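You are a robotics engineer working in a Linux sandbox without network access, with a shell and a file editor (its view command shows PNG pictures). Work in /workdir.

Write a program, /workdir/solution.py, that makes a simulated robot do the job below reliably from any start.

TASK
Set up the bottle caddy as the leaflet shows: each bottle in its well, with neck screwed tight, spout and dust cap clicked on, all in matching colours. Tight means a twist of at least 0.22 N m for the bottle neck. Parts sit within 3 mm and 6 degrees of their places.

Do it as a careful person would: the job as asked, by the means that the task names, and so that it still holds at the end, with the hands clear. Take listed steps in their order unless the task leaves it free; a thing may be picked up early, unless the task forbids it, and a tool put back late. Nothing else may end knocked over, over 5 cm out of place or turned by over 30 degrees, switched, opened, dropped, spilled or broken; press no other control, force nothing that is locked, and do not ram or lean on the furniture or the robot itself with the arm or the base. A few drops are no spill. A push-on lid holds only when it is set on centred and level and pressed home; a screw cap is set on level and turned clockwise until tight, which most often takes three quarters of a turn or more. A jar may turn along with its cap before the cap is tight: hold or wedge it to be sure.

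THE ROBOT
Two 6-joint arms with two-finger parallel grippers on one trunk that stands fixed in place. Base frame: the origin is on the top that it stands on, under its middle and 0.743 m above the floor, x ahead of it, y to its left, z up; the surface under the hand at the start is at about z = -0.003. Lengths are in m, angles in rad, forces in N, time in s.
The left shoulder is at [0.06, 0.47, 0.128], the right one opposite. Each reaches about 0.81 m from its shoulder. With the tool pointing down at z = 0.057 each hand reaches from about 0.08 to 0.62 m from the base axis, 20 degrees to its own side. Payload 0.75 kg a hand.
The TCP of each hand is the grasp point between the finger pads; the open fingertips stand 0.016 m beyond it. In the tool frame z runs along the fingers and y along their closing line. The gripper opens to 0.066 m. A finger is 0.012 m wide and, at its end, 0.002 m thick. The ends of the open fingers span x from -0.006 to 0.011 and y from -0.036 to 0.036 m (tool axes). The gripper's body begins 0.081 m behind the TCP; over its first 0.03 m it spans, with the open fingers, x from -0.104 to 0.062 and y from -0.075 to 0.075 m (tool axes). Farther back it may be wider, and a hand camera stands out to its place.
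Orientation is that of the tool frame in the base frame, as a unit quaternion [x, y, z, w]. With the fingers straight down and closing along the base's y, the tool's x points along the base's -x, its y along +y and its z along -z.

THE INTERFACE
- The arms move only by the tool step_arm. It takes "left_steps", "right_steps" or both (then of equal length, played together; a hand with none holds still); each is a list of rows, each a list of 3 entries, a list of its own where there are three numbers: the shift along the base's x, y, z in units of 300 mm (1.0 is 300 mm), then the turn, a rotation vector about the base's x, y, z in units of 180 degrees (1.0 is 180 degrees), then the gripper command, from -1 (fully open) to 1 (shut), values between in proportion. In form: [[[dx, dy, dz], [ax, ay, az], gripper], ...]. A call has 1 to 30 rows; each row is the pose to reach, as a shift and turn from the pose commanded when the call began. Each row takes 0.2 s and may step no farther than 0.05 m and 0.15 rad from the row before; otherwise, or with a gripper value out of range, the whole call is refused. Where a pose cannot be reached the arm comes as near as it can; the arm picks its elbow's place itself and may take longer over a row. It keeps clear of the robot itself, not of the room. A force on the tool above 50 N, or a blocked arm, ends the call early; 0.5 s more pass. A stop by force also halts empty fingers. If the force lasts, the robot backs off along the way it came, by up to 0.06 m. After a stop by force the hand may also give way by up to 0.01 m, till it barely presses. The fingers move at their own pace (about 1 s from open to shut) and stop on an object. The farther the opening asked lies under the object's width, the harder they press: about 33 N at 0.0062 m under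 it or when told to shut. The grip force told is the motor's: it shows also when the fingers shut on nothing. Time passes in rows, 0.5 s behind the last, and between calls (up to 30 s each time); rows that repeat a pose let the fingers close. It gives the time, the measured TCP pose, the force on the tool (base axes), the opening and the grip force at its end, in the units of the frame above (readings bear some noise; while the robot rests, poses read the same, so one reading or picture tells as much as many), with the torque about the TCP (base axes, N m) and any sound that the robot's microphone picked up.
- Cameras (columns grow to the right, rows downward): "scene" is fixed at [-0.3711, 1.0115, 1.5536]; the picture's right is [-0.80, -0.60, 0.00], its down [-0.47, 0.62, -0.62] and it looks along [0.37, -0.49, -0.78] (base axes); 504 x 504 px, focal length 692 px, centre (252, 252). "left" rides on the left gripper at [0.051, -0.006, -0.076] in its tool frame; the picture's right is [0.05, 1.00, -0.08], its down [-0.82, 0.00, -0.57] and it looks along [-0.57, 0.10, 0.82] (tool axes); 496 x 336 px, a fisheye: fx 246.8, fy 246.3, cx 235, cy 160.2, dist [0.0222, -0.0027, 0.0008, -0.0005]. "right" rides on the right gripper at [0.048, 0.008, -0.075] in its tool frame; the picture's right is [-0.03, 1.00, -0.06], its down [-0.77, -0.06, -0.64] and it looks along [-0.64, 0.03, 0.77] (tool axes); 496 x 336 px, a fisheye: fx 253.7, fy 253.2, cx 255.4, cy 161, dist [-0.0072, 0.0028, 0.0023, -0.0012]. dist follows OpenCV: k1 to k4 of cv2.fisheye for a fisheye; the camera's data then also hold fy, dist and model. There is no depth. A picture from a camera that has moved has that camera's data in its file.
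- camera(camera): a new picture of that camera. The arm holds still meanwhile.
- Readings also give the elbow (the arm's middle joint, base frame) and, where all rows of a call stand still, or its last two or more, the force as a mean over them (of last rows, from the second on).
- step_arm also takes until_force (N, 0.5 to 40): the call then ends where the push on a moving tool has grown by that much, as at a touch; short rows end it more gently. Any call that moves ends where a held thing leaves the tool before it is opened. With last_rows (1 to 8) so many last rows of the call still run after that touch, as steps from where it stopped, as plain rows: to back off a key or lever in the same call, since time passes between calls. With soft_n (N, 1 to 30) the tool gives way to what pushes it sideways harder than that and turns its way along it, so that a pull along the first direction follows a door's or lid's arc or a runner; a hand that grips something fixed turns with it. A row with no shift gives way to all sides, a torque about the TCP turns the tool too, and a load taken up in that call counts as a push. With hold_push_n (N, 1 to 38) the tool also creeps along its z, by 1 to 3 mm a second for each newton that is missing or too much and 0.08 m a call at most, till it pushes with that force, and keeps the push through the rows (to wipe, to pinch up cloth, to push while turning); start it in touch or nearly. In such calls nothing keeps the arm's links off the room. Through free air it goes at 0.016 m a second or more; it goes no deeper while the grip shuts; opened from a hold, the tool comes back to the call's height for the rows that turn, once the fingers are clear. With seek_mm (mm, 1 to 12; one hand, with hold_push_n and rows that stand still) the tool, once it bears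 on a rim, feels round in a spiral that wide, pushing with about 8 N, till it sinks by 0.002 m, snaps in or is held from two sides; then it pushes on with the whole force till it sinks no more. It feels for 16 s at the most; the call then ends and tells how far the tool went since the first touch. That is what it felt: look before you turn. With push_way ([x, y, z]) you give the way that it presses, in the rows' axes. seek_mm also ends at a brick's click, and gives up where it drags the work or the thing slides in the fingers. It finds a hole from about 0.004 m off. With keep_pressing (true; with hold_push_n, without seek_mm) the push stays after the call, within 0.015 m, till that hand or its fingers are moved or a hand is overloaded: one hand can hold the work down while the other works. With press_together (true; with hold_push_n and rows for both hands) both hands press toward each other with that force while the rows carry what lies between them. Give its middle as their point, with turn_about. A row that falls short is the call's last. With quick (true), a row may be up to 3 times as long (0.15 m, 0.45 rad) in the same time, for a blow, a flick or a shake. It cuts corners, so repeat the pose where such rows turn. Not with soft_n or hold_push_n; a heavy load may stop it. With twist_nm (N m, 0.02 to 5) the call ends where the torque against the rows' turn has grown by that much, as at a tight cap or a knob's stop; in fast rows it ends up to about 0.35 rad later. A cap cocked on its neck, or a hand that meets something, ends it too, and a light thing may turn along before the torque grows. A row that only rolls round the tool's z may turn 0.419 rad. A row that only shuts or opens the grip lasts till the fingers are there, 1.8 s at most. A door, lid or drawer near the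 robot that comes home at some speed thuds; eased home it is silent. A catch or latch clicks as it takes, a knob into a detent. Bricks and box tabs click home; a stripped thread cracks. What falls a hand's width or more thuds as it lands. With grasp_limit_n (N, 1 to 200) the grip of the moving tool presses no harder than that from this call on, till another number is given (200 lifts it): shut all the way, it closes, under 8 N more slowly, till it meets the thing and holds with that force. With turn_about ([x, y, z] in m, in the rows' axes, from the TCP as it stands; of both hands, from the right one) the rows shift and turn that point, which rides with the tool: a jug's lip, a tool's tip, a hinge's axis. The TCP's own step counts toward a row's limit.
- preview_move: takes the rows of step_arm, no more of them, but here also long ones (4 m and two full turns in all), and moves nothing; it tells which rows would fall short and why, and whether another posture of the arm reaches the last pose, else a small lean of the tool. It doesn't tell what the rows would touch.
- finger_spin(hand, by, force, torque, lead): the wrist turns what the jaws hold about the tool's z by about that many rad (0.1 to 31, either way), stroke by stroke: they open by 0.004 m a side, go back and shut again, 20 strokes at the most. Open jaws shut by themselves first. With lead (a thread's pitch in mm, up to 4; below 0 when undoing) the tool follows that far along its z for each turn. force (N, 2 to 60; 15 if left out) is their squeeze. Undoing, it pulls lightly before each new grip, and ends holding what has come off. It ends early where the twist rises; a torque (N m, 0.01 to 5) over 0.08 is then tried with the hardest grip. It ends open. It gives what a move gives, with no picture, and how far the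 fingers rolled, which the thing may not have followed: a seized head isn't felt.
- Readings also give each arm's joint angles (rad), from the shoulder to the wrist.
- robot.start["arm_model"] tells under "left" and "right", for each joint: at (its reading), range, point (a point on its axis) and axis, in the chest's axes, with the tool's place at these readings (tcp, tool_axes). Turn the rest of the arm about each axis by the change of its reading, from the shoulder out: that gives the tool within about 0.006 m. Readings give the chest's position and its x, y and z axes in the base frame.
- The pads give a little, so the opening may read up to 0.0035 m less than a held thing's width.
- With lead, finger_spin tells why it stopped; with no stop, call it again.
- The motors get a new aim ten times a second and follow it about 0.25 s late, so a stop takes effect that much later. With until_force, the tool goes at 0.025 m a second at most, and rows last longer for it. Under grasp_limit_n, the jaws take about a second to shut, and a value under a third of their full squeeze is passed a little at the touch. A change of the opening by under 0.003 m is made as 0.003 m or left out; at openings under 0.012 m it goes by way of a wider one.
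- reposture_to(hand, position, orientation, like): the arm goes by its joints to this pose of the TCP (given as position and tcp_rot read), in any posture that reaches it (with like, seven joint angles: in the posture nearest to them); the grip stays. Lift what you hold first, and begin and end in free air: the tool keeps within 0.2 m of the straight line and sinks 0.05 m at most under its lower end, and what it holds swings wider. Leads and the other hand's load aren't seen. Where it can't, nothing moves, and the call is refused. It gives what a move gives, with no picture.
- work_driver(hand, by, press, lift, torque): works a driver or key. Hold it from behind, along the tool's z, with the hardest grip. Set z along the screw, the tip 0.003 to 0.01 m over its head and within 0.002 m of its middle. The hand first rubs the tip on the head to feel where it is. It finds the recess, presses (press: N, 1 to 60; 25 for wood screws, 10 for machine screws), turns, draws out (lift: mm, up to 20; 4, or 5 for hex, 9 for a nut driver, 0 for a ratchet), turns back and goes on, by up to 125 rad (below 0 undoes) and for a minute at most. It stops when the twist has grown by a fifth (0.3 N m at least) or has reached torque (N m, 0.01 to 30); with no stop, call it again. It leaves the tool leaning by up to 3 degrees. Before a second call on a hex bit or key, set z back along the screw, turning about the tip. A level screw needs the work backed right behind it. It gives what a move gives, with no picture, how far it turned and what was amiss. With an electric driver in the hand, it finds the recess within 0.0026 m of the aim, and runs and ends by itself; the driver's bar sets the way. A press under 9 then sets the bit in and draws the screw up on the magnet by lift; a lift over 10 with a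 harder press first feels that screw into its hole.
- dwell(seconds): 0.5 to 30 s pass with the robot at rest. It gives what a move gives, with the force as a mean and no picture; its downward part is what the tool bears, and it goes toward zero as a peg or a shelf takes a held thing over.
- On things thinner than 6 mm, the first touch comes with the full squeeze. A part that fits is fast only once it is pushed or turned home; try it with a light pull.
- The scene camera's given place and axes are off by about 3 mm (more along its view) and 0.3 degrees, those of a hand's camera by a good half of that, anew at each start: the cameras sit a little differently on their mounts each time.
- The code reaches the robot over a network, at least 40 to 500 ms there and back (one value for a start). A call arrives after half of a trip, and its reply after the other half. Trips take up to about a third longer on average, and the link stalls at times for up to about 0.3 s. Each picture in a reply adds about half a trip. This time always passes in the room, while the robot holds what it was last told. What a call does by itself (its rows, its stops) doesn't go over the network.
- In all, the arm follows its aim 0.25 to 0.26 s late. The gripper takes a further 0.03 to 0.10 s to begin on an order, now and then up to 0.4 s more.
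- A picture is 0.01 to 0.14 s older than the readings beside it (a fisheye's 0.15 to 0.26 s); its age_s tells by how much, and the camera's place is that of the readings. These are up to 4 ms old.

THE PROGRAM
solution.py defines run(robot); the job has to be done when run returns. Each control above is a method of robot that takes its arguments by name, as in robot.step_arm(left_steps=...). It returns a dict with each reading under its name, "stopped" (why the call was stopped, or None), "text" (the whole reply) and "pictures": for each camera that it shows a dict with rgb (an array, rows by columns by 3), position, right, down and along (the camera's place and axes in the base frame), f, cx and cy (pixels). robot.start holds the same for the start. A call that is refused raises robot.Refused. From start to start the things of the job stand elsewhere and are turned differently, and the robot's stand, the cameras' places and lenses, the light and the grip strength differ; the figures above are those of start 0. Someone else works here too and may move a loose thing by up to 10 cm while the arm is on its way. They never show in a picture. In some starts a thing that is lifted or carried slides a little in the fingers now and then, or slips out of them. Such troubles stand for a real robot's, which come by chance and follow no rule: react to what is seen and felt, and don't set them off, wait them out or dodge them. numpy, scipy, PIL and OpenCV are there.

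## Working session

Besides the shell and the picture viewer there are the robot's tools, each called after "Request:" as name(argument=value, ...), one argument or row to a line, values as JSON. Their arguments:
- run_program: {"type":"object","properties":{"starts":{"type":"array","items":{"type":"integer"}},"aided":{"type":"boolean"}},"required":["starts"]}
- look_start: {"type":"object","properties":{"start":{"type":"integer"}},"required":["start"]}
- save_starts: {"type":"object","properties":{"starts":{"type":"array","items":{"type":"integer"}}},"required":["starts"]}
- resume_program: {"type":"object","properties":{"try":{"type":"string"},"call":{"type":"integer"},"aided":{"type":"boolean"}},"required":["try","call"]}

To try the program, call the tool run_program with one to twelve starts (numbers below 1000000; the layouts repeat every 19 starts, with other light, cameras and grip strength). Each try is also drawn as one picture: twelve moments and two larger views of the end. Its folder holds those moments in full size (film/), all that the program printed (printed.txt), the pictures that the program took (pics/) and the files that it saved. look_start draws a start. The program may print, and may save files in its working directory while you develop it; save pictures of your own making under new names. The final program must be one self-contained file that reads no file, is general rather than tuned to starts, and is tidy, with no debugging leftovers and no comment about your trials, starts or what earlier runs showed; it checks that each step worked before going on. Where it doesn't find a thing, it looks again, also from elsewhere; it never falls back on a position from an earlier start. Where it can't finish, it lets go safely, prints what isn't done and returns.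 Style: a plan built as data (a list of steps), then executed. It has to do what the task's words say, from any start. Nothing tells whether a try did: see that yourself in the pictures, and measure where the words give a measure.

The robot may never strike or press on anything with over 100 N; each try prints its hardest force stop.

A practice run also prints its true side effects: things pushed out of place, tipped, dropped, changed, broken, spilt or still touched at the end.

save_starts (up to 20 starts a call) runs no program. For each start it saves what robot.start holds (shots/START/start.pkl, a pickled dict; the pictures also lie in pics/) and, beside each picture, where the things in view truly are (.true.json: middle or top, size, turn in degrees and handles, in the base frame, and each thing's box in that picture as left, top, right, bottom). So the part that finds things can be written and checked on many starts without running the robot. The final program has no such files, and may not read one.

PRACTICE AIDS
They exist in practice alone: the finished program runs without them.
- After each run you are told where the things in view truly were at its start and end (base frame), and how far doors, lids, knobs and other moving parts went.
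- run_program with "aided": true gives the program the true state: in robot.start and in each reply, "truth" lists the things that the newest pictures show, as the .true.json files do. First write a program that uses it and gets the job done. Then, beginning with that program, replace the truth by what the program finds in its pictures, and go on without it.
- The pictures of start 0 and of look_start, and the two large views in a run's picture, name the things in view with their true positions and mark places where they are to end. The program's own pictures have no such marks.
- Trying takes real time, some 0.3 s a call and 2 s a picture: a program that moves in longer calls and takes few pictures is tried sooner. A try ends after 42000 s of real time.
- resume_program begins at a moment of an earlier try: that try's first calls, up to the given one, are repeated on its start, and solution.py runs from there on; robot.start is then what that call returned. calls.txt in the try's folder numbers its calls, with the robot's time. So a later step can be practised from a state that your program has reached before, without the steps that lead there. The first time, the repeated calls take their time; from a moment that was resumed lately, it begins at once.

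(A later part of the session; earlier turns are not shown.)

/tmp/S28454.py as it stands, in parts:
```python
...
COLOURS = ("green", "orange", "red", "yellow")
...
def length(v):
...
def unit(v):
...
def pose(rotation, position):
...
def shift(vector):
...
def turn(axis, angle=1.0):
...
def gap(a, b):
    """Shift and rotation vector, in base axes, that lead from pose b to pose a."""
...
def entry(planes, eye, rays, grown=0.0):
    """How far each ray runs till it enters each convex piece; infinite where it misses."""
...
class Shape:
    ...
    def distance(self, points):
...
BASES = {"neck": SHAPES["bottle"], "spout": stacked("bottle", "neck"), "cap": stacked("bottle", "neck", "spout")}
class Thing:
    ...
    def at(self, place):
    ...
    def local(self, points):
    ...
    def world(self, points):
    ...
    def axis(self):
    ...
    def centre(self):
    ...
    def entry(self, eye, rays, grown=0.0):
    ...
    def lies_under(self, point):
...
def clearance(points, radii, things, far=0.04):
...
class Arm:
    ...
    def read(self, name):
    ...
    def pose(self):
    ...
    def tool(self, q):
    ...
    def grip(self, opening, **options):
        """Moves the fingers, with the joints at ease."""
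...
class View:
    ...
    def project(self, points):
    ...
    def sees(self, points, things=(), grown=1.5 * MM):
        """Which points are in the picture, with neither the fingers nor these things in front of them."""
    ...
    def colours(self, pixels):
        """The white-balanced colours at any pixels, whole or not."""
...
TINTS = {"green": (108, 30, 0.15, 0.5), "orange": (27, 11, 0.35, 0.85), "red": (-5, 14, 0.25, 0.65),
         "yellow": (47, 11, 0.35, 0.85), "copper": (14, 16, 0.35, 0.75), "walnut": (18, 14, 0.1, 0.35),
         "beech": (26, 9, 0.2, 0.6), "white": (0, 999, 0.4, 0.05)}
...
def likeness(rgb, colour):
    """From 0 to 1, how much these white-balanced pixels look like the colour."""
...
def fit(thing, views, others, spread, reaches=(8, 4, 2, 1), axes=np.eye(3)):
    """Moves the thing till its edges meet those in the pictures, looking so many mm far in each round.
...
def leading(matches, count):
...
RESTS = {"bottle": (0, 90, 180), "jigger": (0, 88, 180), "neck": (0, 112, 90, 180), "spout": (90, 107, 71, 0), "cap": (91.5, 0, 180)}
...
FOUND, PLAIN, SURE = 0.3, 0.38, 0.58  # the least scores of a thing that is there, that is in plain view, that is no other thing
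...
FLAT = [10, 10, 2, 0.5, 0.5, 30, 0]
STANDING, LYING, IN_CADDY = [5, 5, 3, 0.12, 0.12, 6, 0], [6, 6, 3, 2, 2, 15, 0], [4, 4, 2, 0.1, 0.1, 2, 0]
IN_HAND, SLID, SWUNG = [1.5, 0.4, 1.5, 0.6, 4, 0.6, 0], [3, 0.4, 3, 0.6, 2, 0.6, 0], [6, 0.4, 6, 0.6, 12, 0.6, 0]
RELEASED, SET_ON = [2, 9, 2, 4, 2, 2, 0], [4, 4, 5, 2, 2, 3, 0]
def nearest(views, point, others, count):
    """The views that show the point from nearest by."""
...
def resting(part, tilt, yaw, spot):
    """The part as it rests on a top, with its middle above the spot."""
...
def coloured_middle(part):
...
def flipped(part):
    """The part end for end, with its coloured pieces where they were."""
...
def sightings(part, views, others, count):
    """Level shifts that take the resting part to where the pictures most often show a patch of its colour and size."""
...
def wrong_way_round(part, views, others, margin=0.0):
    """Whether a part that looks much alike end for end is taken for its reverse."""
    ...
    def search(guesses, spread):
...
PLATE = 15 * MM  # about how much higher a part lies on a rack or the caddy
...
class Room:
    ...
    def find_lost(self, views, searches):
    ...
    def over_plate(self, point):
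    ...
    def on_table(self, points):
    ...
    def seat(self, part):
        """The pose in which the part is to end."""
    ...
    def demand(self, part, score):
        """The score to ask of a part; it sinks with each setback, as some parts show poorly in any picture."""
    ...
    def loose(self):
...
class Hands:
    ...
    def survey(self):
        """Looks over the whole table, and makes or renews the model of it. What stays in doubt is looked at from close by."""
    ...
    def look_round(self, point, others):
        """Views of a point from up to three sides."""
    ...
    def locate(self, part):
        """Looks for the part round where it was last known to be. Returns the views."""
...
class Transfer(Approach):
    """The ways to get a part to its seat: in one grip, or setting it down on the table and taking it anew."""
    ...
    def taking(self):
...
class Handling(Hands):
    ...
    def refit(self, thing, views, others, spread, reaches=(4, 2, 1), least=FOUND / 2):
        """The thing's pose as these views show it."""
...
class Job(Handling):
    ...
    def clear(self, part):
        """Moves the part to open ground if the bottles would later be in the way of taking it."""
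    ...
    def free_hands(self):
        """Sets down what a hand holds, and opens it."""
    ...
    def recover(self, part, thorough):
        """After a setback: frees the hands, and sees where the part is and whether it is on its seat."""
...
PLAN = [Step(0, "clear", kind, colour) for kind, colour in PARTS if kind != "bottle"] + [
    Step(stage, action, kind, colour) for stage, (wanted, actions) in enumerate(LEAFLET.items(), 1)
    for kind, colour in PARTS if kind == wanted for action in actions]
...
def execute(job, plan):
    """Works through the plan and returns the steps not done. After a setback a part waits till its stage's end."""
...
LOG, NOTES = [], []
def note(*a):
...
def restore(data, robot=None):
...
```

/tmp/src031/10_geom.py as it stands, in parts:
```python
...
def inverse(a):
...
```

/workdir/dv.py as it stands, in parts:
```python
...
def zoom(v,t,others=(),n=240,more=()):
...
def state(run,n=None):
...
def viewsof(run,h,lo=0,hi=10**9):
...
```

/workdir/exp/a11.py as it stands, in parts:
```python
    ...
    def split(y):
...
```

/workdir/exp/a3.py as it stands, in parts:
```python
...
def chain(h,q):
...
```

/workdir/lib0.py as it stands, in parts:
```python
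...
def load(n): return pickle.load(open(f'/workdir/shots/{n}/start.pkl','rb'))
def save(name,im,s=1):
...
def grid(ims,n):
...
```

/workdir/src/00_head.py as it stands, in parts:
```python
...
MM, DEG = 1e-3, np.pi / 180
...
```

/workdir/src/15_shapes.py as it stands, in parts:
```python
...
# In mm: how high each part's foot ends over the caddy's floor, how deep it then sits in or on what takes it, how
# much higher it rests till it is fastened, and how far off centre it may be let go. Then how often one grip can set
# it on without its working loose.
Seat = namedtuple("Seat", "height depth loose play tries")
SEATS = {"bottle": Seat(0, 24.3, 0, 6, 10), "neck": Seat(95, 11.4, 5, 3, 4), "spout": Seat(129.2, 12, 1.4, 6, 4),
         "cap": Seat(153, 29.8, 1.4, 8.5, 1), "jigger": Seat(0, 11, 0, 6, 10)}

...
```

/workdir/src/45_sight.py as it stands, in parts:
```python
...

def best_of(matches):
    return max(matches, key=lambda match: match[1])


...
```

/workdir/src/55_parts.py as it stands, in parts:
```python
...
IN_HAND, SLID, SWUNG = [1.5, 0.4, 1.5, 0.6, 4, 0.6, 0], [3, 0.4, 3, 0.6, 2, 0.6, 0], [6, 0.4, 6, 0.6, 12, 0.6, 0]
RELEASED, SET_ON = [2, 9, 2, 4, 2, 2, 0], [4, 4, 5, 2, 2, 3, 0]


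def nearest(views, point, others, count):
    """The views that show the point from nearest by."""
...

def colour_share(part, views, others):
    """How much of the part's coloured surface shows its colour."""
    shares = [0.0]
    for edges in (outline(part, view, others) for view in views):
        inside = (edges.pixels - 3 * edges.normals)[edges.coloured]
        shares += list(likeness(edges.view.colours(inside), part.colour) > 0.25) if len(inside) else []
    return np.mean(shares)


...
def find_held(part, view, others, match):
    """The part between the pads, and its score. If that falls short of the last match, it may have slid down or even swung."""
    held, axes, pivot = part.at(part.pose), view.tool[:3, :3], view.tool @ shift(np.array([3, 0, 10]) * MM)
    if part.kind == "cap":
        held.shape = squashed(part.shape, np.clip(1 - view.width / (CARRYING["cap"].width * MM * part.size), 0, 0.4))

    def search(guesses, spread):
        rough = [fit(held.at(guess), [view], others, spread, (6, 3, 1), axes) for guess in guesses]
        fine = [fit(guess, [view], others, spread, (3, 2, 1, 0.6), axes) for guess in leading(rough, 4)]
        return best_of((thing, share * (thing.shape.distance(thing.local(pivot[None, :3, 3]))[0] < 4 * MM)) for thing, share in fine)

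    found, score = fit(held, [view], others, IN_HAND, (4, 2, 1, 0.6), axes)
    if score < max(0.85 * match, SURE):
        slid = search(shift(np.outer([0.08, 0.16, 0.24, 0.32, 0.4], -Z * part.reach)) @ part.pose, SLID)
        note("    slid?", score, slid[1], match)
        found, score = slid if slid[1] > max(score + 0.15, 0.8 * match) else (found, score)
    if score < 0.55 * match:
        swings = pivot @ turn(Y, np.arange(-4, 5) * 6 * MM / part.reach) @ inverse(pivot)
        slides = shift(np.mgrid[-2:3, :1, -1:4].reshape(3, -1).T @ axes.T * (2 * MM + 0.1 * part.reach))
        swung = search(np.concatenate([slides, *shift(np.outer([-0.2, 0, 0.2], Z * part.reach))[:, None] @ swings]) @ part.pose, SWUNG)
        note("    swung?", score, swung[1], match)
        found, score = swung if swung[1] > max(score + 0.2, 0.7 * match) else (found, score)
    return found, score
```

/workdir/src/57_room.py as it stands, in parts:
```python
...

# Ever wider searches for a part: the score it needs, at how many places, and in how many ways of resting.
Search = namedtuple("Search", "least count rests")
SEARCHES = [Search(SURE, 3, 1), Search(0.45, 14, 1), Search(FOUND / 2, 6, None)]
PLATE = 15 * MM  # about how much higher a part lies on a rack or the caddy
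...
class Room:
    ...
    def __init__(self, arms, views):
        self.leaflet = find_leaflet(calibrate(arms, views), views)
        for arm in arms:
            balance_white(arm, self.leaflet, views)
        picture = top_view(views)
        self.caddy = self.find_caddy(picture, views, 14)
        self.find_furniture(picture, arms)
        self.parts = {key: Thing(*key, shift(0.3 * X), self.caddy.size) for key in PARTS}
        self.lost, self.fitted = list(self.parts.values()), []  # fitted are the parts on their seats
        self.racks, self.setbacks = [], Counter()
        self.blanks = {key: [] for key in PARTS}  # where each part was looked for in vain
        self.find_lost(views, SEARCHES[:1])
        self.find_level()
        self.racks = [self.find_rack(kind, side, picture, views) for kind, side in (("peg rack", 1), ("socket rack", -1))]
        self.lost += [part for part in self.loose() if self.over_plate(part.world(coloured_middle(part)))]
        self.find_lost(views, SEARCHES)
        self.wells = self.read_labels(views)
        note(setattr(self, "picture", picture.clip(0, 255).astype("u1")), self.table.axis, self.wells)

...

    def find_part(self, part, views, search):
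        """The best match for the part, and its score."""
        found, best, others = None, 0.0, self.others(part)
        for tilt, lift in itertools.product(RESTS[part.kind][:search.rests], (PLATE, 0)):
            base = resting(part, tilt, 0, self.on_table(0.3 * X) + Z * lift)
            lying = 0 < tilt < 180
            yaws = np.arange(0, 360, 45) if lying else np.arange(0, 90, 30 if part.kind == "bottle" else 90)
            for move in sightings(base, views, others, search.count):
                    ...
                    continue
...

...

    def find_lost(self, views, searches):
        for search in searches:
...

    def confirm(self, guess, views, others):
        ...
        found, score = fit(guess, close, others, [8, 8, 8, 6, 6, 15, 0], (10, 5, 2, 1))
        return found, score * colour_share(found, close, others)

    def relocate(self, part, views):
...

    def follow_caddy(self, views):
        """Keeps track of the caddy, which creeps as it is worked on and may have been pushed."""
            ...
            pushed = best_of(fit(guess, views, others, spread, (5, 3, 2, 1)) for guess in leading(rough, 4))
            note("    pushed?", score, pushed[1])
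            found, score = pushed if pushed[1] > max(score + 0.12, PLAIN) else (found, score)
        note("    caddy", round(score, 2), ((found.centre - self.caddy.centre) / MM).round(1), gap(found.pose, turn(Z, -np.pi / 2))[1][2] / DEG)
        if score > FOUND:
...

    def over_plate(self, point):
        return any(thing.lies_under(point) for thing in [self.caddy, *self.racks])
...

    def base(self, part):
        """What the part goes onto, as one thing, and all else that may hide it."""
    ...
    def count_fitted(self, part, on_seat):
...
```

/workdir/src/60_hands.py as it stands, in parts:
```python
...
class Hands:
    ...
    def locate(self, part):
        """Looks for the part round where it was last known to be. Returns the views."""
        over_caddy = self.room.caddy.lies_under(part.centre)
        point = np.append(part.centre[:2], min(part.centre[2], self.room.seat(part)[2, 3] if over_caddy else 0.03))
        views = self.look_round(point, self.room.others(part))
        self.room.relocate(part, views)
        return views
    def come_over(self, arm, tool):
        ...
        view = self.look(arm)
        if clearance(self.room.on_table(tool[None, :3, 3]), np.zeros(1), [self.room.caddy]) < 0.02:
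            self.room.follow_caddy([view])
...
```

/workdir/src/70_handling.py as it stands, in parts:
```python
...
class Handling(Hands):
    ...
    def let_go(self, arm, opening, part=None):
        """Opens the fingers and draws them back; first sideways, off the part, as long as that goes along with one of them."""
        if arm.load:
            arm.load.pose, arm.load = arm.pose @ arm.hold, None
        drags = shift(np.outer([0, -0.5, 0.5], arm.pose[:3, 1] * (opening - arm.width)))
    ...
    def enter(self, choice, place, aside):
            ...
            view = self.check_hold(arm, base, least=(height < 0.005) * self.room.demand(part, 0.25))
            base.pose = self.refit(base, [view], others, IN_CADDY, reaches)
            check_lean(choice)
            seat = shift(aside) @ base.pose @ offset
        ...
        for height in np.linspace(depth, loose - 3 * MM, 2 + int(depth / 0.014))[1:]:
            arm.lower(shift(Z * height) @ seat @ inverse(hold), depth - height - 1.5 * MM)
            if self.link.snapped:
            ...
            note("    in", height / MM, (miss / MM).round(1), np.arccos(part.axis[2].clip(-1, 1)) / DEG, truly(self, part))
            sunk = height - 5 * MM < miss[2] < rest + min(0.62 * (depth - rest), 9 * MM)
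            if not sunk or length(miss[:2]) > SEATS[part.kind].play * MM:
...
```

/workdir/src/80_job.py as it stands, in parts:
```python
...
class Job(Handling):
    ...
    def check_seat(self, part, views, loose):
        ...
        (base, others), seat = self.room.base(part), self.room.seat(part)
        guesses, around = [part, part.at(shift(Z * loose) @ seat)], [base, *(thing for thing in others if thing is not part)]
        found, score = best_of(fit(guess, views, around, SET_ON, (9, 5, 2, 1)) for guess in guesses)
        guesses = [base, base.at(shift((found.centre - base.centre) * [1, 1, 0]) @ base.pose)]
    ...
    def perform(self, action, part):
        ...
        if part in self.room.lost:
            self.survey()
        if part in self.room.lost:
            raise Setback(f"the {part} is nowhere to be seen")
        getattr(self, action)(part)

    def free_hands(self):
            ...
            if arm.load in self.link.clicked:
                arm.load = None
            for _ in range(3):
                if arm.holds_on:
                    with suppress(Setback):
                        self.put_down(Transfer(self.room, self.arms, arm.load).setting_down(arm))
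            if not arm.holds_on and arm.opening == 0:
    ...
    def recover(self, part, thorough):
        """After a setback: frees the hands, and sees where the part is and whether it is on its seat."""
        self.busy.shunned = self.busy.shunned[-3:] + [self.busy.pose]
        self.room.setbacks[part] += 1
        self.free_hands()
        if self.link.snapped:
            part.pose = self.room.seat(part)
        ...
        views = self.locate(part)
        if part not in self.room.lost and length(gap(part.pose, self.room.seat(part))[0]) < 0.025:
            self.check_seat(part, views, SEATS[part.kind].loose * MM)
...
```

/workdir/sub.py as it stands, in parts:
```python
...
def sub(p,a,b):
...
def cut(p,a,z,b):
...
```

```bash
cd /workdir && cat src/00_head.py sub.py && cp -r src /tmp/src_038 && cat > /tmp/e.py <<'E'
from sub import *
sub('45','''def best_of(''','''def pursue(thing, *arguments):
    """Fits again and again, as long as the match gets better."""
    score = 0.0
    for _ in range(6):
        before, (thing, score) = score, fit(thing, *arguments)
        if score < before + 0.02:
            break
    return thing, score


def best_of(''')
sub('55','''def colour_share(''','''def glimpses(part, views, others, supports):
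    """Points at any height beside the supports where most pictures show the part's colour, and no known thing explains it."""
    step, corners = 4 * MM + part.reach / 7, np.vstack([thing.world(thing.shape.points) for thing in supports])
    low, high = corners.min(0) - part.reach * (X + Y), corners.max(0) + part.reach
    lattice = np.stack(np.meshgrid(*map(np.arange, low, high, [step] * 3)), -1)
    beside = np.abs(clearance(lattice[..., None, :], np.zeros(1), supports, 0.1) - 0.5 * part.reach) < 0.5 * part.reach
    alike = [t for t in others if t.shape.coloured.any() and abs(TINTS[t.colour][0] - TINTS[part.colour][0]) < 20]
    spots, votes, chances, share = lattice[beside], 0, 1, np.zeros(beside.shape)
    for view in views:
        seen = view.sees(spots, others) & (length(spots - view.eye) < 0.5)
        for thing in alike:
            seen[seen] = np.isinf(thing.entry(view.eye, unit(spots[seen] - view.eye), MM)[thing.shape.coloured]).all(0)
        votes, chances = votes + seen * likeness(view.colours(view.project(spots)), part.colour), chances + seen
    share[beside] = (votes / chances) ** 3
    share = gaussian_filter(share, 1.0)
    peaks = (share == maximum_filter(share, 5)) & (share > 0)
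    return lattice[peaks][np.argsort(-share[peaks])]


def colour_share(''')
sub('55','''RELEASED, SET_ON = [2, 9, 2, 4, 2, 2, 0], [4, 4, 5, 2, 2, 3, 0]''','''RELEASED, SET_ON = [2, 9, 2, 4, 2, 2, 0], [4, 4, 5, 2, 2, 3, 0]
TOPPLED, ASKEW, FIXED = [15, 15, 8, 4, 4, 40, 0], [12, 12, 12, 20, 20, 20, 0], [0] * 7
ANY_WAY_UP = np.array([turn(Z, yaw * DEG) @ turn(Y, tilt * DEG) for tilt in range(0, 181, 36)
                       for yaw in range(0, 360, 45 if tilt % 180 else 360)])''')
cut('57','    def find_part(','    def find_lost(','''    def restings(self, part, views, others, search):
        """Spots where the part may rest on a level top, each with poses to try there and with how sure these are."""
        for tilt, lift in itertools.product(RESTS[part.kind][:search.rests], (PLATE, 0)):
            base, lying = resting(part, tilt, 0, self.on_table(0.3 * X) + Z * lift), 0 < tilt < 180
            yaws = turn(Z, (np.arange(0, 360, 45) if lying else np.arange(0, 90, 30 if part.kind == "bottle" else 90)) * DEG)
            for move in sightings(base, views, others, search.count):
                middle = move + base.world(coloured_middle(part))
                places = shift(self.on_table(middle) + Z * lift) @ yaws @ shift(move - middle * [1, 1, 0] - Z * base.bottom)
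                if not lift or self.over_plate(middle):
                    yield middle, places @ base.pose, TOPPLED if lying else FLAT

    def leanings(self, part, views, others, search):
        """The same for a part that leans on the caddy or a rack, or is caught on the bottles."""
        for middle in glimpses(part, views, others, [self.caddy, *self.racks, *self.fitted])[:search.askew] if search.askew else []:
            yield middle, shift(middle) @ ANY_WAY_UP @ shift(-coloured_middle(part) * part.size), ASKEW

    def find_part(self, part, views, search):
        """The best match for the part, and its score."""
        found, best, others, wide = None, 0.0, self.others(part), (3 + part.reach / MM / 6, 5, 3)
        for middle, places, spread in itertools.chain(*(ways(part, views, others, search) for ways in (self.restings, self.leanings))):
            close = nearest(views, middle, others, 7)
            rough = [fit(part.at(place), close[:4], others, spread, wide) for place in places]
            rough = [pursue(guess, close[:4], others, spread, wide) for guess in leading(rough, 3 + len(places) // 12)]
            guess, score = best_of(fit(guess, close, others, spread, (5, 4, 3, 1)) for guess in leading(rough, 3))
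            blanks = sum(length(guess.centre - blank) < 0.04 for blank in self.blanks[part.kind, part.colour])
            score *= colour_share(guess, close, others) * self.credit(guess, others) * 0.75 ** blanks
            note("      ", part, len(places), middle, guess.centre, guess.axis, len(close), score)
            found, best = best_of([(found, best), (guess, score)])
            if best > SURE:
                break
        if found and wrong_way_round(found, nearest(views, found.centre, others, 7), others):
            found = flipped(found)
        return found, best

    def credit(self, part, others):
        """0 where the part cannot be; under 1 where it would stick in things, other than on its seat."""
        on_top = self.table.shape.distance(self.table.local(self.on_table(part.centre))[None])[0] < 0.015
        gaps = clearance(np.vstack([part.centre, part.world(part.shape.points)])[:, None], np.zeros(1), [self.table, *others])
        return 1.0 if self.near_seat(part) else on_top * (gaps[0] > 0) * np.clip(1.8 + gaps.min() / (8 * MM), 0, 1)

''')
sub('57','''        return found, score * colour_share(found, close, others)
''','''        return found, score * colour_share(found, close, others) * self.credit(found, others)
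''')
sub('57','''    def base(self, part):''','''    def near_seat(self, part):
        return length(gap(part.pose, self.seat(part))[0]) < 0.025 and part.axis[2] > 0.8

    def base(self, part):''')
sub('57','''# Ever wider searches for a part: the score it needs, at how many places, and in how many ways of resting.
Search = namedtuple("Search", "least count rests")
SEARCHES = [Search(SURE, 3, 1), Search(0.45, 14, 1), Search(FOUND / 2, 6, None)]''','''# Ever wider searches for a part: the score it needs, at how many places, in how many ways of resting, and at how many askew.
Search = namedtuple("Search", "least count rests askew")
SEARCHES = [Search(SURE, 3, 1, 0), Search(0.45, 14, 1, 0), Search(FOUND / 2, 6, None, 3)]''')
sub('80','''part not in self.room.lost and length(gap(part.pose, self.room.seat(part))[0]) < 0.025:''','''part not in self.room.lost and self.room.near_seat(part):''')
E
PYTHONPATH=. python3 /tmp/e.py; grep -n import src/00_head.py
```

```text
"""Sets up the bottle caddy: bottles, necks, spouts, dust caps and the jigger, in the leaflet's order.

The hand cameras first survey the table. Those pictures calibrate the arms and give a model of the
furniture and the parts. Each step of PLAN is then planned in that model, guided by close-up
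pictures, and checked before the next one begins.
"""
import itertools
from collections import Counter, namedtuple
from contextlib import suppress
from functools import cached_property

import cv2
import numpy as np
from numpy.linalg import inv as inverse
from scipy.optimize import linear_sum_assignment
from scipy.sparse import coo_matrix
from scipy.sparse.csgraph import connected_components, dijkstra
from scipy.spatial import ConvexHull
from scipy.spatial.transform import Rotation

MM, DEG = 1e-3, np.pi / 180
X, Y, Z = np.eye(3)
COLOURS = ("green", "orange", "red", "yellow")


class Setback(Exception):
    """A step did not work out; it may be tried again."""


class Surprise(Setback):
    """Something lies otherwise than the step was planned for, and it is known how."""


MISHAPS = (Setback, ValueError, IndexError, cv2.error)  # the latter arise where pictures show too little to compute with
import glob
def sub(p,a,b):
    p=p if '.' in p else glob.glob(f'/workdir/src/{p}*')[0]
    s=open(p).read(); assert s.count(a)==1,(p,s.count(a),a[:60]); open(p,'w').write(s.replace(a,b))
def cut(p,a,z,b):
    "replace from a up to (not including) z"
    p=p if '.' in p else glob.glob(f'/workdir/src/{p}*')[0]
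    s=open(p).read(); assert s.count(a)==1,(p,s.count(a),a[:60]); i=s.index(a); j=s.index(z,i+1) if z else len(s); open(p,'w').write(s[:i]+b+s[j:])
7:import itertools
8:from collections import Counter, namedtuple
9:from contextlib import suppress
10:from functools import cached_property
12:import cv2
13:import numpy as np
14:from numpy.linalg import inv as inverse
15:from scipy.optimize import linear_sum_assignment
16:from scipy.sparse import coo_matrix
17:from scipy.sparse.csgraph import connected_components, dijkstra
18:from scipy.spatial import ConvexHull
19:from scipy.spatial.transform import Rotation
```

```bash
cd /workdir && grep -c "def leanings" src/57_room.py; grep -q ndimage src/00_head.py || sed -i 's/^from scipy.optimize import/from scipy.ndimage import gaussian_filter, maximum_filter\nfrom scipy.optimize import/' src/00_head.py
cat > /tmp/e.py <<'E'
from sub import *
sub('57','''        self.racks, self.setbacks = [], Counter()''','''        self.racks, self.wells, self.setbacks = [], {}, Counter()''')
E
PYTHONPATH=. python3 /tmp/e.py
cat > exp/odd.py <<'E'
from dv import *
S.ECHO=False; ims=[]
CASES=[('038_start117',959,996,1002,'spout','yellow'),('038_start117',1110,1146,1152,'spout','yellow'),('038_start118',1408,1519,1524,'jigger','copper'),('038_start118',1408,1451,1518,'jigger','copper'),
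 ('038_start119',363,435,441,'neck','orange'),('038_start119',363,592,659,'neck','orange'),('038_start119',363,592,659,'neck','red'),('038_start119',363,592,659,'neck','green'),('038_start123',107,0,70,'bottle','red')]
for r,n,lo,hi,k,c in [CASES[int(i)] for i in sys.argv[1:]] or CASES:
    h=state(r,n); R=h.room; V=list(viewsof(r,h,lo,hi).values()); p=R.parts[k,c]; R.count_fitted(p,False); S.NOTES.clear(); t=time.time()
    f,s=R.find_part(p,V,SEARCHES[-1]._replace(count=3))
    print(r,p,len(V),round(s,2),f.centre,f.axis,round(time.time()-t)); print('\n'.join(' '.join(x.split()[3:]) for x in S.NOTES if ' 34 ' in x))
    ims+=[zoom(v,f,R.others(p),200) for v in (nearest(V,f.centre,R.others(p),3)*3)[:3]]
    p.pose=f.pose
    try: ch=Transfer(R,h.arms,p).taking(); print('   take',round(ch.cost,1))
    except Setback as e: print('  ',S.NOTES[-1])
save('a',grid(ims,6))
E
./py exp/odd.py 2>&1 | cut -c1-170
```

```text
1
038_start117 yellow spout 3 0.53 [ 0.2701 -0.1208  0.1771] [0.3759 0.2442 0.8939] 12
34 [ 0.2661 -0.1187 0.1658] [ 0.2701 -0.1208 0.1771] [0.3759 0.2442 0.8939] 3 0.5274
34 [ 0.2327 -0.1271 0.0491] [ 0.2265 -0.118 0.0453] [-0.3257 0.434 0.84 ] 2 0.05906
34 [0.1911 0.0146 0.0074] [ 0.1893 0.0105 -0.0088] [-0.2348 -0.1787 -0.9555] 2 0
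   take 2.6
038_start117 yellow spout 3 0.75 [ 0.2747 -0.1214  0.1716] [0.8514 0.3845 0.3568] 3
34 [ 0.2661 -0.1271 0.1742] [ 0.2747 -0.1214 0.1716] [0.8514 0.3845 0.3568] 3 0.7498
   take 4.3
038_start118 copper jigger 3 0.42 [ 0.2845 -0.2447  0.032 ] [-0.2445 -0.923  -0.2969] 8
34 [ 0.2999 -0.2218 0.0415] [ 0.2954 -0.2207 0.0305] [0.1046 0.5655 0.8181] 3 0
34 [ 0.2771 -0.2788 0.0187] [ 0.2785 -0.2954 0.0607] [-0.0611 0.5029 -0.8622] 3 0.1095
34 [ 0.2316 -0.2332 0.1781] [ 0.2217 -0.235 0.1798] [ 0.4468 0.3711 -0.8141] 3 0.01456
   take 8.2
038_start118 copper jigger 32 0.48 [ 0.286  -0.2466  0.0246] [-0.2829 -0.9471 -0.1512] 14
34 [ 0.2885 -0.2104 0.0415] [ 0.2941 -0.2066 0.0218] [0.0206 0.8301 0.5572] 7 0
34 [ 0.2771 -0.2788 0.0187] [ 0.277 -0.2856 0.0398] [ 0.1828 0.4868 -0.8542] 7 0.06311
34 [0.3341 0.0287 0.0529] [0.3262 0.0335 0.0486] [-0.0043 0.6313 -0.7755] 7 0.1849
   take 8.2
038_start119 orange neck 3 0.74 [0.3368 0.0407 0.117 ] [-0.0707 -0.7839  0.6168] 7
34 [0.3353 0.0315 0.123 ] [0.3368 0.0407 0.117 ] [-0.0707 -0.7839 0.6168] 3 0.7391
   take 2.5
038_start119 orange neck 32 0.77 [0.3397 0.0401 0.1171] [-0.0112 -0.798   0.6025] 13
34 [0.3438 0.04 0.106 ] [0.3397 0.0401 0.1171] [-0.0112 -0.798 0.6025] 7 0.7654
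   take 2.3
038_start119 red neck 32 0.74 [ 0.336  -0.0334  0.1162] [-0.0469 -0.8018  0.5958] 12
34 [ 0.3353 -0.028 0.1145] [ 0.336 -0.0334 0.1162] [-0.0469 -0.8018 0.5958] 7 0.7357
   take 1.5
038_start119 green neck 32 0.84 [0.3394 0.1143 0.1168] [-0.0323 -0.7926  0.6088] 12
34 [0.3353 0.1166 0.106 ] [0.3394 0.1143 0.1168] [-0.0323 -0.7926 0.6088] 7 0.8408
   take 3.6
038_start123 red bottle 32 0.65 [0.3432 0.4686 0.0441] [ 0.0117 -0.0111  0.9999] 2

   take 1.0
```

View /workdir/v/a.png

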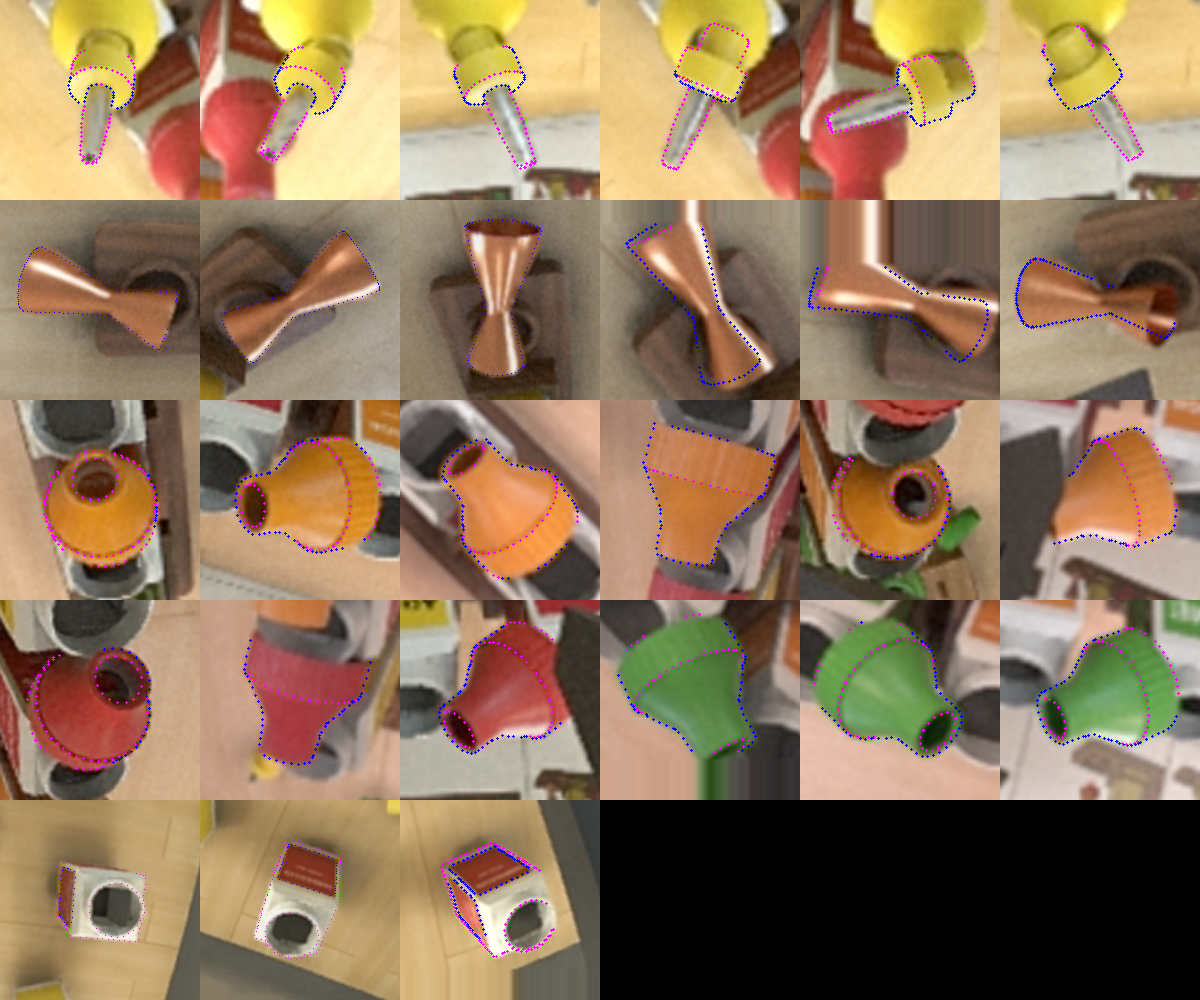

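```bash
cd /workdir && cat > /tmp/e.py <<'E'
from sub import *
sub('57','np.clip(1.8 + gaps.min() / (8 * MM), 0, 1)','np.clip(1.8 + np.sort(gaps)[2] / (8 * MM), 0, 1)')
sub('57','''            note("    pushed?", score, pushed[1])
            found, score = pushed if pushed[1] > max(score + 0.12, PLAIN) else (found, score)
''','''            note("    pushed?", score, pushed[1], self.bottle_match(found, views), self.bottle_match(pushed[0], views))
            if pushed[1] > max(score + 0.12, PLAIN) and self.bottle_match(pushed[0], views) >= self.bottle_match(found, views):
                found, score = pushed
''')
sub('57','''    def follow_caddy(''','''    def bottle_match(self, caddy, views):
        """How well the bottles in the wells bear out this place of the caddy."""
        move = caddy.pose @ inverse(self.caddy.pose)
        return sum(fit(part.at(move @ part.pose), views, self.others(part), IN_CADDY, (4, 2, 1))[1]
                   for part in self.fitted if part.kind == "bottle")

    def follow_caddy(''')
sub('55','''    found, score = fit(held, [view], others, IN_HAND, (4, 2, 1, 0.6), axes)
''','''    found, score = fit(held, [view], others, IN_HAND, (4, 2, 1, 0.6), axes)
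    if score < min(match, fit(held, [view], others, FIXED, (0.6,))[1] + 0.1):  # too little to overrule a clearer picture
        found = held
''')
sub('15','''# much higher it rests till it is fastened, and how far off centre it may be let go. Then how often one grip can set
# it on without its working loose.
Seat = namedtuple("Seat", "height depth loose play tries")
SEATS = {"bottle": Seat(0, 24.3, 0, 6, 10), "neck": Seat(95, 11.4, 5, 3, 4), "spout": Seat(129.2, 12, 1.4, 6, 4),
         "cap": Seat(153, 29.8, 1.4, 8.5, 1), "jigger": Seat(0, 11, 0, 6, 10)}''','''# much higher it rests till it is fastened, and how far above that and off centre it may be let go. Then how often one
# grip can set it on without its working loose.
Seat = namedtuple("Seat", "height depth loose short play tries")
SEATS = {"bottle": Seat(0, 24.3, 0, 9, 6, 10), "neck": Seat(95, 11.4, 5, 4.5, 3, 4), "spout": Seat(129.2, 12, 1.4, 5, 6, 5),
         "cap": Seat(153, 29.8, 1.4, 9, 8.5, 1), "jigger": Seat(0, 11, 0, 9, 6, 10)}''')
sub('70','''min(0.62 * (depth - rest), 9 * MM)''','''min(0.62 * (depth - rest), SEATS[part.kind].short * MM)''')
sub('70','''depth - height - 1.5 * MM)''','''depth - height - 2.5 * MM)''')
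sub('60','''        if arm.load:
            arm.load.pose = view.tool @ arm.hold''','''        if arm.holds_on:
            arm.load.pose = view.tool @ arm.hold''')
sub('80','''                arm.load = None
            for _ in range(3):''','''                arm.load = None
            if arm.has_slipped:  # the fingers may still be closing
                with suppress(Setback):
                    arm.grip(0.0)
            for _ in range(3):''')
sub('80','''        guesses, around = [part, part.at(shift(Z * loose) @ seat)], [base, *(thing for thing in others if thing is not part)]
''','''        guesses = [part, *(part.at(shift(Z * height) @ seat) for height in (loose, SEATS[part.kind].depth * MM))]
        around = [base, *(thing for thing in others if thing is not part)]
''')
E
PYTHONPATH=. python3 /tmp/e.py; cat > exp/stat3.py <<'E'
import re,glob,sys,numpy as np,collections
runs=sorted(sum((glob.glob(f'runs/{p}_start*/notes.txt') for p in sys.argv[1:]),[]))
D=collections.defaultdict(list)
for f in runs:
    r=f.split('/')[1]; kind=None; L=open(f).read().split('\n'); n=0
    for i,l in enumerate(L):
        m=re.search(r'STEP (\w+) (\w+) (\w+)',l)
        if m: act,col,kind=m.groups(); n=0; continue
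        if kind is None or act!='insert': continue
        m=re.search(r'refit \w+ (bottle|caddy) 1 (\S+) \[(.*?)\]',l)
        if m and 'hold' in L[i-1]:
            if n%3==0: D[kind].append((float(m[2]),r[4:],l.split()[0]))
            n+=1
for k in D: print(k,len(D[k]),sorted(D[k])[:10])
E
python3 exp/stat3.py 035 036 038
```

```text
bottle 151 [(0.12, 'start47', '[267]'), (0.18, 'start101', '[170]'), (0.2, 'start108', '[312]'), (0.2, 'start124', '[134]'), (0.22, 'start105', '[273]'), (0.25, 'start105', '[251]'), (0.25, 'start105', '[294]'), (0.25, 'start118', '[279]'), (0.28, 'start113', '[272]'), (0.28, 'start120', '[184]')]
neck 136 [(0.12, 'start101', '[576]'), (0.12, 'start119', '[518]'), (0.13, 'start101', '[536]'), (0.13, 'start101', '[615]'), (0.23, 'start119', '[380]'), (0.27, 'start101', '[428]'), (0.29, 'start119', '[2836]'), (0.32, 'start119', '[405]'), (0.38, 'start58', '[542]'), (0.39, 'start119', '[2213]')]
spout 124 [(0.0, 'start47', '[868]'), (0.18, 'start58', '[764]'), (0.25, 'start58', '[746]'), (0.32, 'start102', '[893]'), (0.34, 'start101', '[942]'), (0.34, 'start124', '[693]'), (0.35, 'start101', '[1180]'), (0.37, 'start123', '[1081]'), (0.38, 'start102', '[820]'), (0.42, 'start103', '[837]')]
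cap 118 [(0.43, 'start124', '[1221]'), (0.49, 'start121', '[1277]'), (0.5, 'start126', '[1245]'), (0.51, 'start115', '[1368]'), (0.52, 'start104', '[1192]'), (0.52, 'start107', '[901]'), (0.52, 'start109', '[1298]'), (0.52, 'start113', '[1254]'), (0.52, 'start123', '[1334]'), (0.53, 'start103', '[1411]')]
jigger 62 [(0.24, 'start113', '[1359]'), (0.28, 'start101', '[1721]'), (0.3, 'start101', '[1698]'), (0.3, 'start123', '[1592]'), (0.31, 'start101', '[1652]'), (0.31, 'start101', '[1673]'), (0.31, 'start123', '[1614]'), (0.34, 'start101', '[1611]'), (0.35, 'start101', '[1636]'), (0.35, 'start110', '[1395]')]
```

```bash
cd /workdir && cat > /tmp/e.py <<'E'
from sub import *
cut('45','def pursue(','def best_of(','''def pursue(thing, *arguments):
    """Fits again and again, as long as the match gets better."""
    found = fit(thing, *arguments)
    for _ in range(5):
        before, found = found, fit(found[0], *arguments)
        if found[1] < before[1] + 0.02:
            return best_of([before, found])
    return found


''')
sub('70','''            base.pose = self.refit(base, [view], others, IN_CADDY, reaches)
''','''            least = self.room.demand(part, FOUND if height > 0.01 and part.kind in BASES else FOUND / 2)
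            base.pose = self.refit(base, [view], others, IN_CADDY, reaches, least)
''')
sub('57','''    def over_plate(''','''    def over_caddy(self, point):
        return clearance(self.on_table(point[None]), np.zeros(1), [self.caddy]) < 0.02

    def over_plate(''')
sub('60','''        if clearance(self.room.on_table(tool[None, :3, 3]), np.zeros(1), [self.room.caddy]) < 0.02:''','''        if self.room.over_caddy(tool[:3, 3]):''')
sub('60','''        over_caddy = self.room.caddy.lies_under(part.centre)
        point = np.append(part.centre[:2], min(part.centre[2], self.room.seat(part)[2, 3] if over_caddy else 0.03))
        views = self.look_round(point, self.room.others(part))
''','''        height = self.room.seat(part)[2, 3] if self.room.caddy.lies_under(part.centre) else 0.03
        views = self.look_round(np.append(part.centre[:2], min(part.centre[2], height)), self.room.others(part))
''')
sub('80','''        self.room.setbacks[part] += 1
        self.free_hands()''','''        self.room.setbacks[part] += 1
        at_caddy = self.room.over_caddy(self.busy.pose[:3, 3])
        self.free_hands()''')
sub('80','''            self.survey()
        views = self.locate(part)''','''            self.survey()
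        elif at_caddy:
            self.room.follow_caddy(self.look_round(self.room.seat(part)[:3, 3], []))
        views = self.locate(part)''')
sub('80','''sees where the part is and whether it is on its seat."""''','''sees where the caddy and the part are and whether that is on its seat."""''')
E
PYTHONPATH=. python3 /tmp/e.py
cat > exp/res4.py <<'E'
CASES = [("038_start117", 1002, "spout", ["yellow"]), ("038_start118", 1445, "jigger", ["copper"]), ("038_start119", 675, "neck", COLOURS)]
def experiment(robot):
    for run, call, kind, colours in CASES:
        h = restore(open(f"/workdir/runs/{run}/state_{call}.pkl", "rb").read())
        if all(length(np.subtract(h.link.reading[k], robot.start[k])) < 0.003 for k in ("left_position", "right_position")): break
    print(run)
    h = restore(open(f"/workdir/runs/{run}/state_{call}.pkl", "rb").read(), robot)
    with suppress(Setback):
        h.recover(h.room.parts[kind, colours[0]], len(colours) > 1)
    print(execute(h, [s for s in PLAN if s.stage and s.kind == kind and s.colour in colours]))
E
python3 build.py exp/res4.py; for r in 117:1002 118:1445 119:675; do grep -m1 "^ *${r#*:}\b" runs/038_start${r%:*}/calls.txt | cut -c1-100; done; (time ./py exp/det.py 038_start123 038_start120 038_start117) 2>&1 | cut -c1-200
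```

```text
2167 lines
1002 1601.2 s camera
1445 2002.2 s camera
675 1166.7 s camera
123 91 s 1.03 leaf ['19', '14', '427.8'] .57 .75 .64 .73 .72 .59 .67 .57 .77 .83 .42 .81 .65 .88 .80 .87 .82 ['.55', '.37'] [] []
120 51 s 0.958 leaf ['27', '15', '442.7'] .71 .76 .77 .69 .73 .79 .78 .86 .73 .86 .87 .82 .64 .89 .82 .86 .86 ['.52', '.70'] [] []
117 46 s 1.037 leaf ['13', '9', '389.8'] .73 .84 .60 .68 .84 .87 .74 .82 .72 .88 .80 .80 .72 .90 .92 .79 .70 ['.71', '.68'] [] []

real	3m23.165s
user	3m22.076s
sys	0m1.038s
```

Request:
resume_program(
  try="038_start117",
  call=1002,
)

```text
start 117: the program ran to its end; ended at 2416 s after 310 calls; force stops 1, the hardest at 50 N; side effects: none; picture: runs/039_start117/film.png
truly, at the start (base frame, m): lime bottle middle [0.419, -0.154, 0.046], turned -87.0 degrees; orange bottle middle [0.369, 0.056, 0.046], turned 171.0 degrees; hibiscus bottle middle [0.558, 0.251, 0.046], turned 107.0 degrees; agave bottle middle [0.405, 0.168, 0.046], turned 0.0 degrees; copper jigger middle [0.33, 0.275, 0.036], turned -166.0 degrees; bottle neck middle [0.461, -0.314, 0.015], turned 109.0 degrees; pour spout middle [0.222, -0.521, 0.004], turned -54.0 degrees; dust cap middle [0.084, 0.153, 0.013], turned 72.0 degrees; bottle neck middle [0.247, -0.432, 0.015], turned -91.0 degrees; pour spout middle [0.257, -0.345, 0.004], turned -69.0 degrees; dust cap middle [0.254, 0.329, -0.001], turned 107.0 degrees; bottle neck middle [0.175, -0.307, 0.015], turned 60.0 degrees; pour spout middle [0.334, -0.474, 0.018], turned 148.0 degrees; dust cap middle [0.209, 0.355, -0.001], turned 170.0 degrees; bottle neck middle [0.022, -0.26, 0.015], turned 126.0 degrees; pour spout middle [0.404, -0.065, 0.004],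 turned -131.0 degrees
truly, at the end (base frame, m): lime bottle middle [0.286, 0.114, 0.065], turned -95.0 degrees; orange bottle middle [0.279, 0.033, 0.065], turned -95.0 degrees; hibiscus bottle middle [0.273, -0.046, 0.065], turned 86.0 degrees; agave bottle middle [0.578, -0.522, 0.046], turned 74.0 degrees; copper jigger middle [0.33, 0.275, 0.036], turned -166.0 degrees; bottle neck middle [0.286, 0.114, 0.132], turned -79.0 degrees; pour spout middle [0.286, 0.114, 0.172], turned -72.0 degrees; dust cap middle [0.084, 0.153, 0.013], turned 72.0 degrees; bottle neck middle [0.279, 0.033, 0.132], turned 39.0 degrees; pour spout middle [0.279, 0.033, 0.172], turned -27.0 degrees; dust cap middle [0.254, 0.329, -0.001], turned 107.0 degrees; bottle neck middle [0.273, -0.046, 0.132], turned 70.0 degrees; pour spout middle [0.273, -0.046, 0.172], turned -101.0 degrees; dust cap middle [0.209, 0.355, -0.001], turned 170.0 degrees; bottle neck middle [0.578, -0.522, 0.114], turned -114.0 degrees; pour spout middle [0.264, -0.086, 0.047], turned 85.0 degrees
038_start117
insert yellow spout: the yellow spout has been moved
insert yellow spout: the yellow bottle is not where it should be
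insert yellow spout: there is no room to handle the yellow spout
insert yellow spout: there is no room to handle the yellow spout
insert yellow spout: there is no room to handle the yellow spout
insert yellow spout: there is no room to handle the yellow spout
insert yellow spout: the yellow spout is not where it should be
insert yellow spout: the yellow spout is not where it should be
[Step(stage=3, action='insert', kind='spout', colour='yellow'), Step(stage=3, action='click', kind='spout', colour='yellow')]
```

Request:
resume_program(
  try="038_start118",
  call=1445,
)

```text
start 118: the program ran to its end; ended at 2140 s after 87 calls; force stops 0; side effects: none; picture: runs/040_start118/film.png
truly, at the start (base frame, m): lime bottle middle [0.549, 0.468, 0.054], turned 155.0 degrees; orange bottle middle [0.447, 0.275, 0.054], turned 54.0 degrees; hibiscus bottle middle [0.589, 0.264, 0.054], turned -151.0 degrees; agave bottle middle [0.419, -0.002, 0.054], turned -9.0 degrees; copper jigger middle [0.182, -0.057, 0.043], turned 99.0 degrees; bottle neck middle [0.527, -0.433, 0.022], turned -64.0 degrees; pour spout middle [0.228, -0.474, 0.009], turned 11.0 degrees; dust cap middle [0.168, 0.253, 0.005], turned 85.0 degrees; bottle neck middle [0.275, -0.58, 0.022], turned -72.0 degrees; pour spout middle [0.31, -0.477, 0.01], turned -15.0 degrees; dust cap middle [0.302, 0.212, 0.005], turned 75.0 degrees; bottle neck middle [0.558, -0.301, 0.022], turned -5.0 degrees; pour spout middle [0.323, -0.296, 0.01], turned 157.0 degrees; dust cap middle [0.537, 0.324, 0.005], turned 110.0 degrees; bottle neck middle [0.078, -0.284, 0.022], turned 168.0 degrees; pour spout middle [0.082, -0.218, 0.01], turned 177.0 degrees
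truly, at the end (base frame, m): lime bottle middle [0.302, 0.127, 0.074], turned 179.0 degrees; orange bottle middle [0.299, 0.043, 0.074], turned -2.0 degrees; hibiscus bottle middle [0.298, -0.042, 0.074], turned 89.0 degrees; agave bottle middle [0.296, -0.125, 0.074], turned -1.0 degrees; copper jigger middle [0.295, -0.203, 0.063], turned -2.0 degrees; bottle neck middle [0.302, 0.127, 0.144], turned 130.0 degrees; pour spout middle [0.302, 0.127, 0.185], turned -119.0 degrees; dust cap middle [0.302, 0.127, 0.201], turned 74.0 degrees; bottle neck middle [0.299, 0.043, 0.144], turned -23.0 degrees; pour spout middle [0.299, 0.043, 0.185], turned -171.0 degrees; dust cap middle [0.299, 0.043, 0.201], turned -152.0 degrees; bottle neck middle [0.298, -0.042, 0.144], turned 124.0 degrees; pour spout middle [0.298, -0.042, 0.185], turned -173.0 degrees; dust cap middle [0.298, -0.042, 0.201], turned -178.0 degrees; bottle neck middle [0.296, -0.125, 0.144], turned -48.0 degrees; pour spout middle [0.296, -0.125, 0.185], turned -40.0 degrees
038_start118
[]
```

Request:
resume_program(
  try="038_start119",
  call=675,
)

```text
start 119: the program ran to its end; ended at 2039 s after 447 calls; force stops 0; side effects: none; picture: runs/041_start119/film.png
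truly, at the start (base frame, m): lime bottle middle [0.119, 0.331, 0.049], turned -111.0 degrees; orange bottle middle [0.337, 0.284, 0.049], turned 173.0 degrees; hibiscus bottle middle [0.344, -0.366, 0.049], turned -41.0 degrees; agave bottle middle [0.352, 0.453, 0.049], turned 154.0 degrees; copper jigger middle [0.461, 0.402, 0.039], turned 38.0 degrees; bottle neck middle [0.413, -0.16, 0.02], turned -30.0 degrees; pour spout middle [0.349, -0.3, 0.009], turned 100.0 degrees; dust cap middle [0.24, 0.227, 0.005], turned 144.0 degrees; bottle neck middle [0.213, -0.451, 0.02], turned -4.0 degrees; pour spout middle [0.555, -0.258, 0.009], turned -41.0 degrees; dust cap middle [0.329, 0.372, 0.005], turned 77.0 degrees; bottle neck middle [0.561, -0.466, 0.02], turned -75.0 degrees; pour spout middle [0.351, -0.464, 0.009], turned -64.0 degrees; dust cap middle [0.438, 0.215, 0.005], turned 131.0 degrees; bottle neck middle [0.172, -0.083, 0.02], turned 40.0 degrees; pour spout middle [0.25, -0.268, 0.009], turned 2.0 degrees
truly, at the end (base frame, m): lime bottle middle [0.336, 0.151, 0.066], turned -94.0 degrees; orange bottle middle [0.333, 0.076, 0.066], turned 176.0 degrees; hibiscus bottle middle [0.329, 0.002, 0.066], turned -94.0 degrees; agave bottle middle [0.326, -0.072, 0.066], turned 176.0 degrees; copper jigger middle [0.461, 0.402, 0.039], turned 38.0 degrees; bottle neck middle [0.336, 0.151, 0.128], turned 29.0 degrees; pour spout middle [0.349, -0.3, 0.009], turned 100.0 degrees; dust cap middle [0.24, 0.227, 0.005], turned 144.0 degrees; bottle neck middle [0.333, 0.076, 0.128], turned 141.0 degrees; pour spout middle [0.555, -0.258, 0.009], turned -41.0 degrees; dust cap middle [0.329, 0.372, 0.005], turned 77.0 degrees; bottle neck middle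 [0.329, 0.002, 0.128], turned 113.0 degrees; dust cap middle [0.438, 0.215, 0.005], turned 131.0 degrees; bottle neck middle [0.326, -0.072, 0.128], turned 138.0 degrees; pour spout middle [0.25, -0.268, 0.009], turned 2.0 degrees; dust cap middle [0.163, 0.119, 0.005], turned 149.0 degrees
038_start119
[]
```

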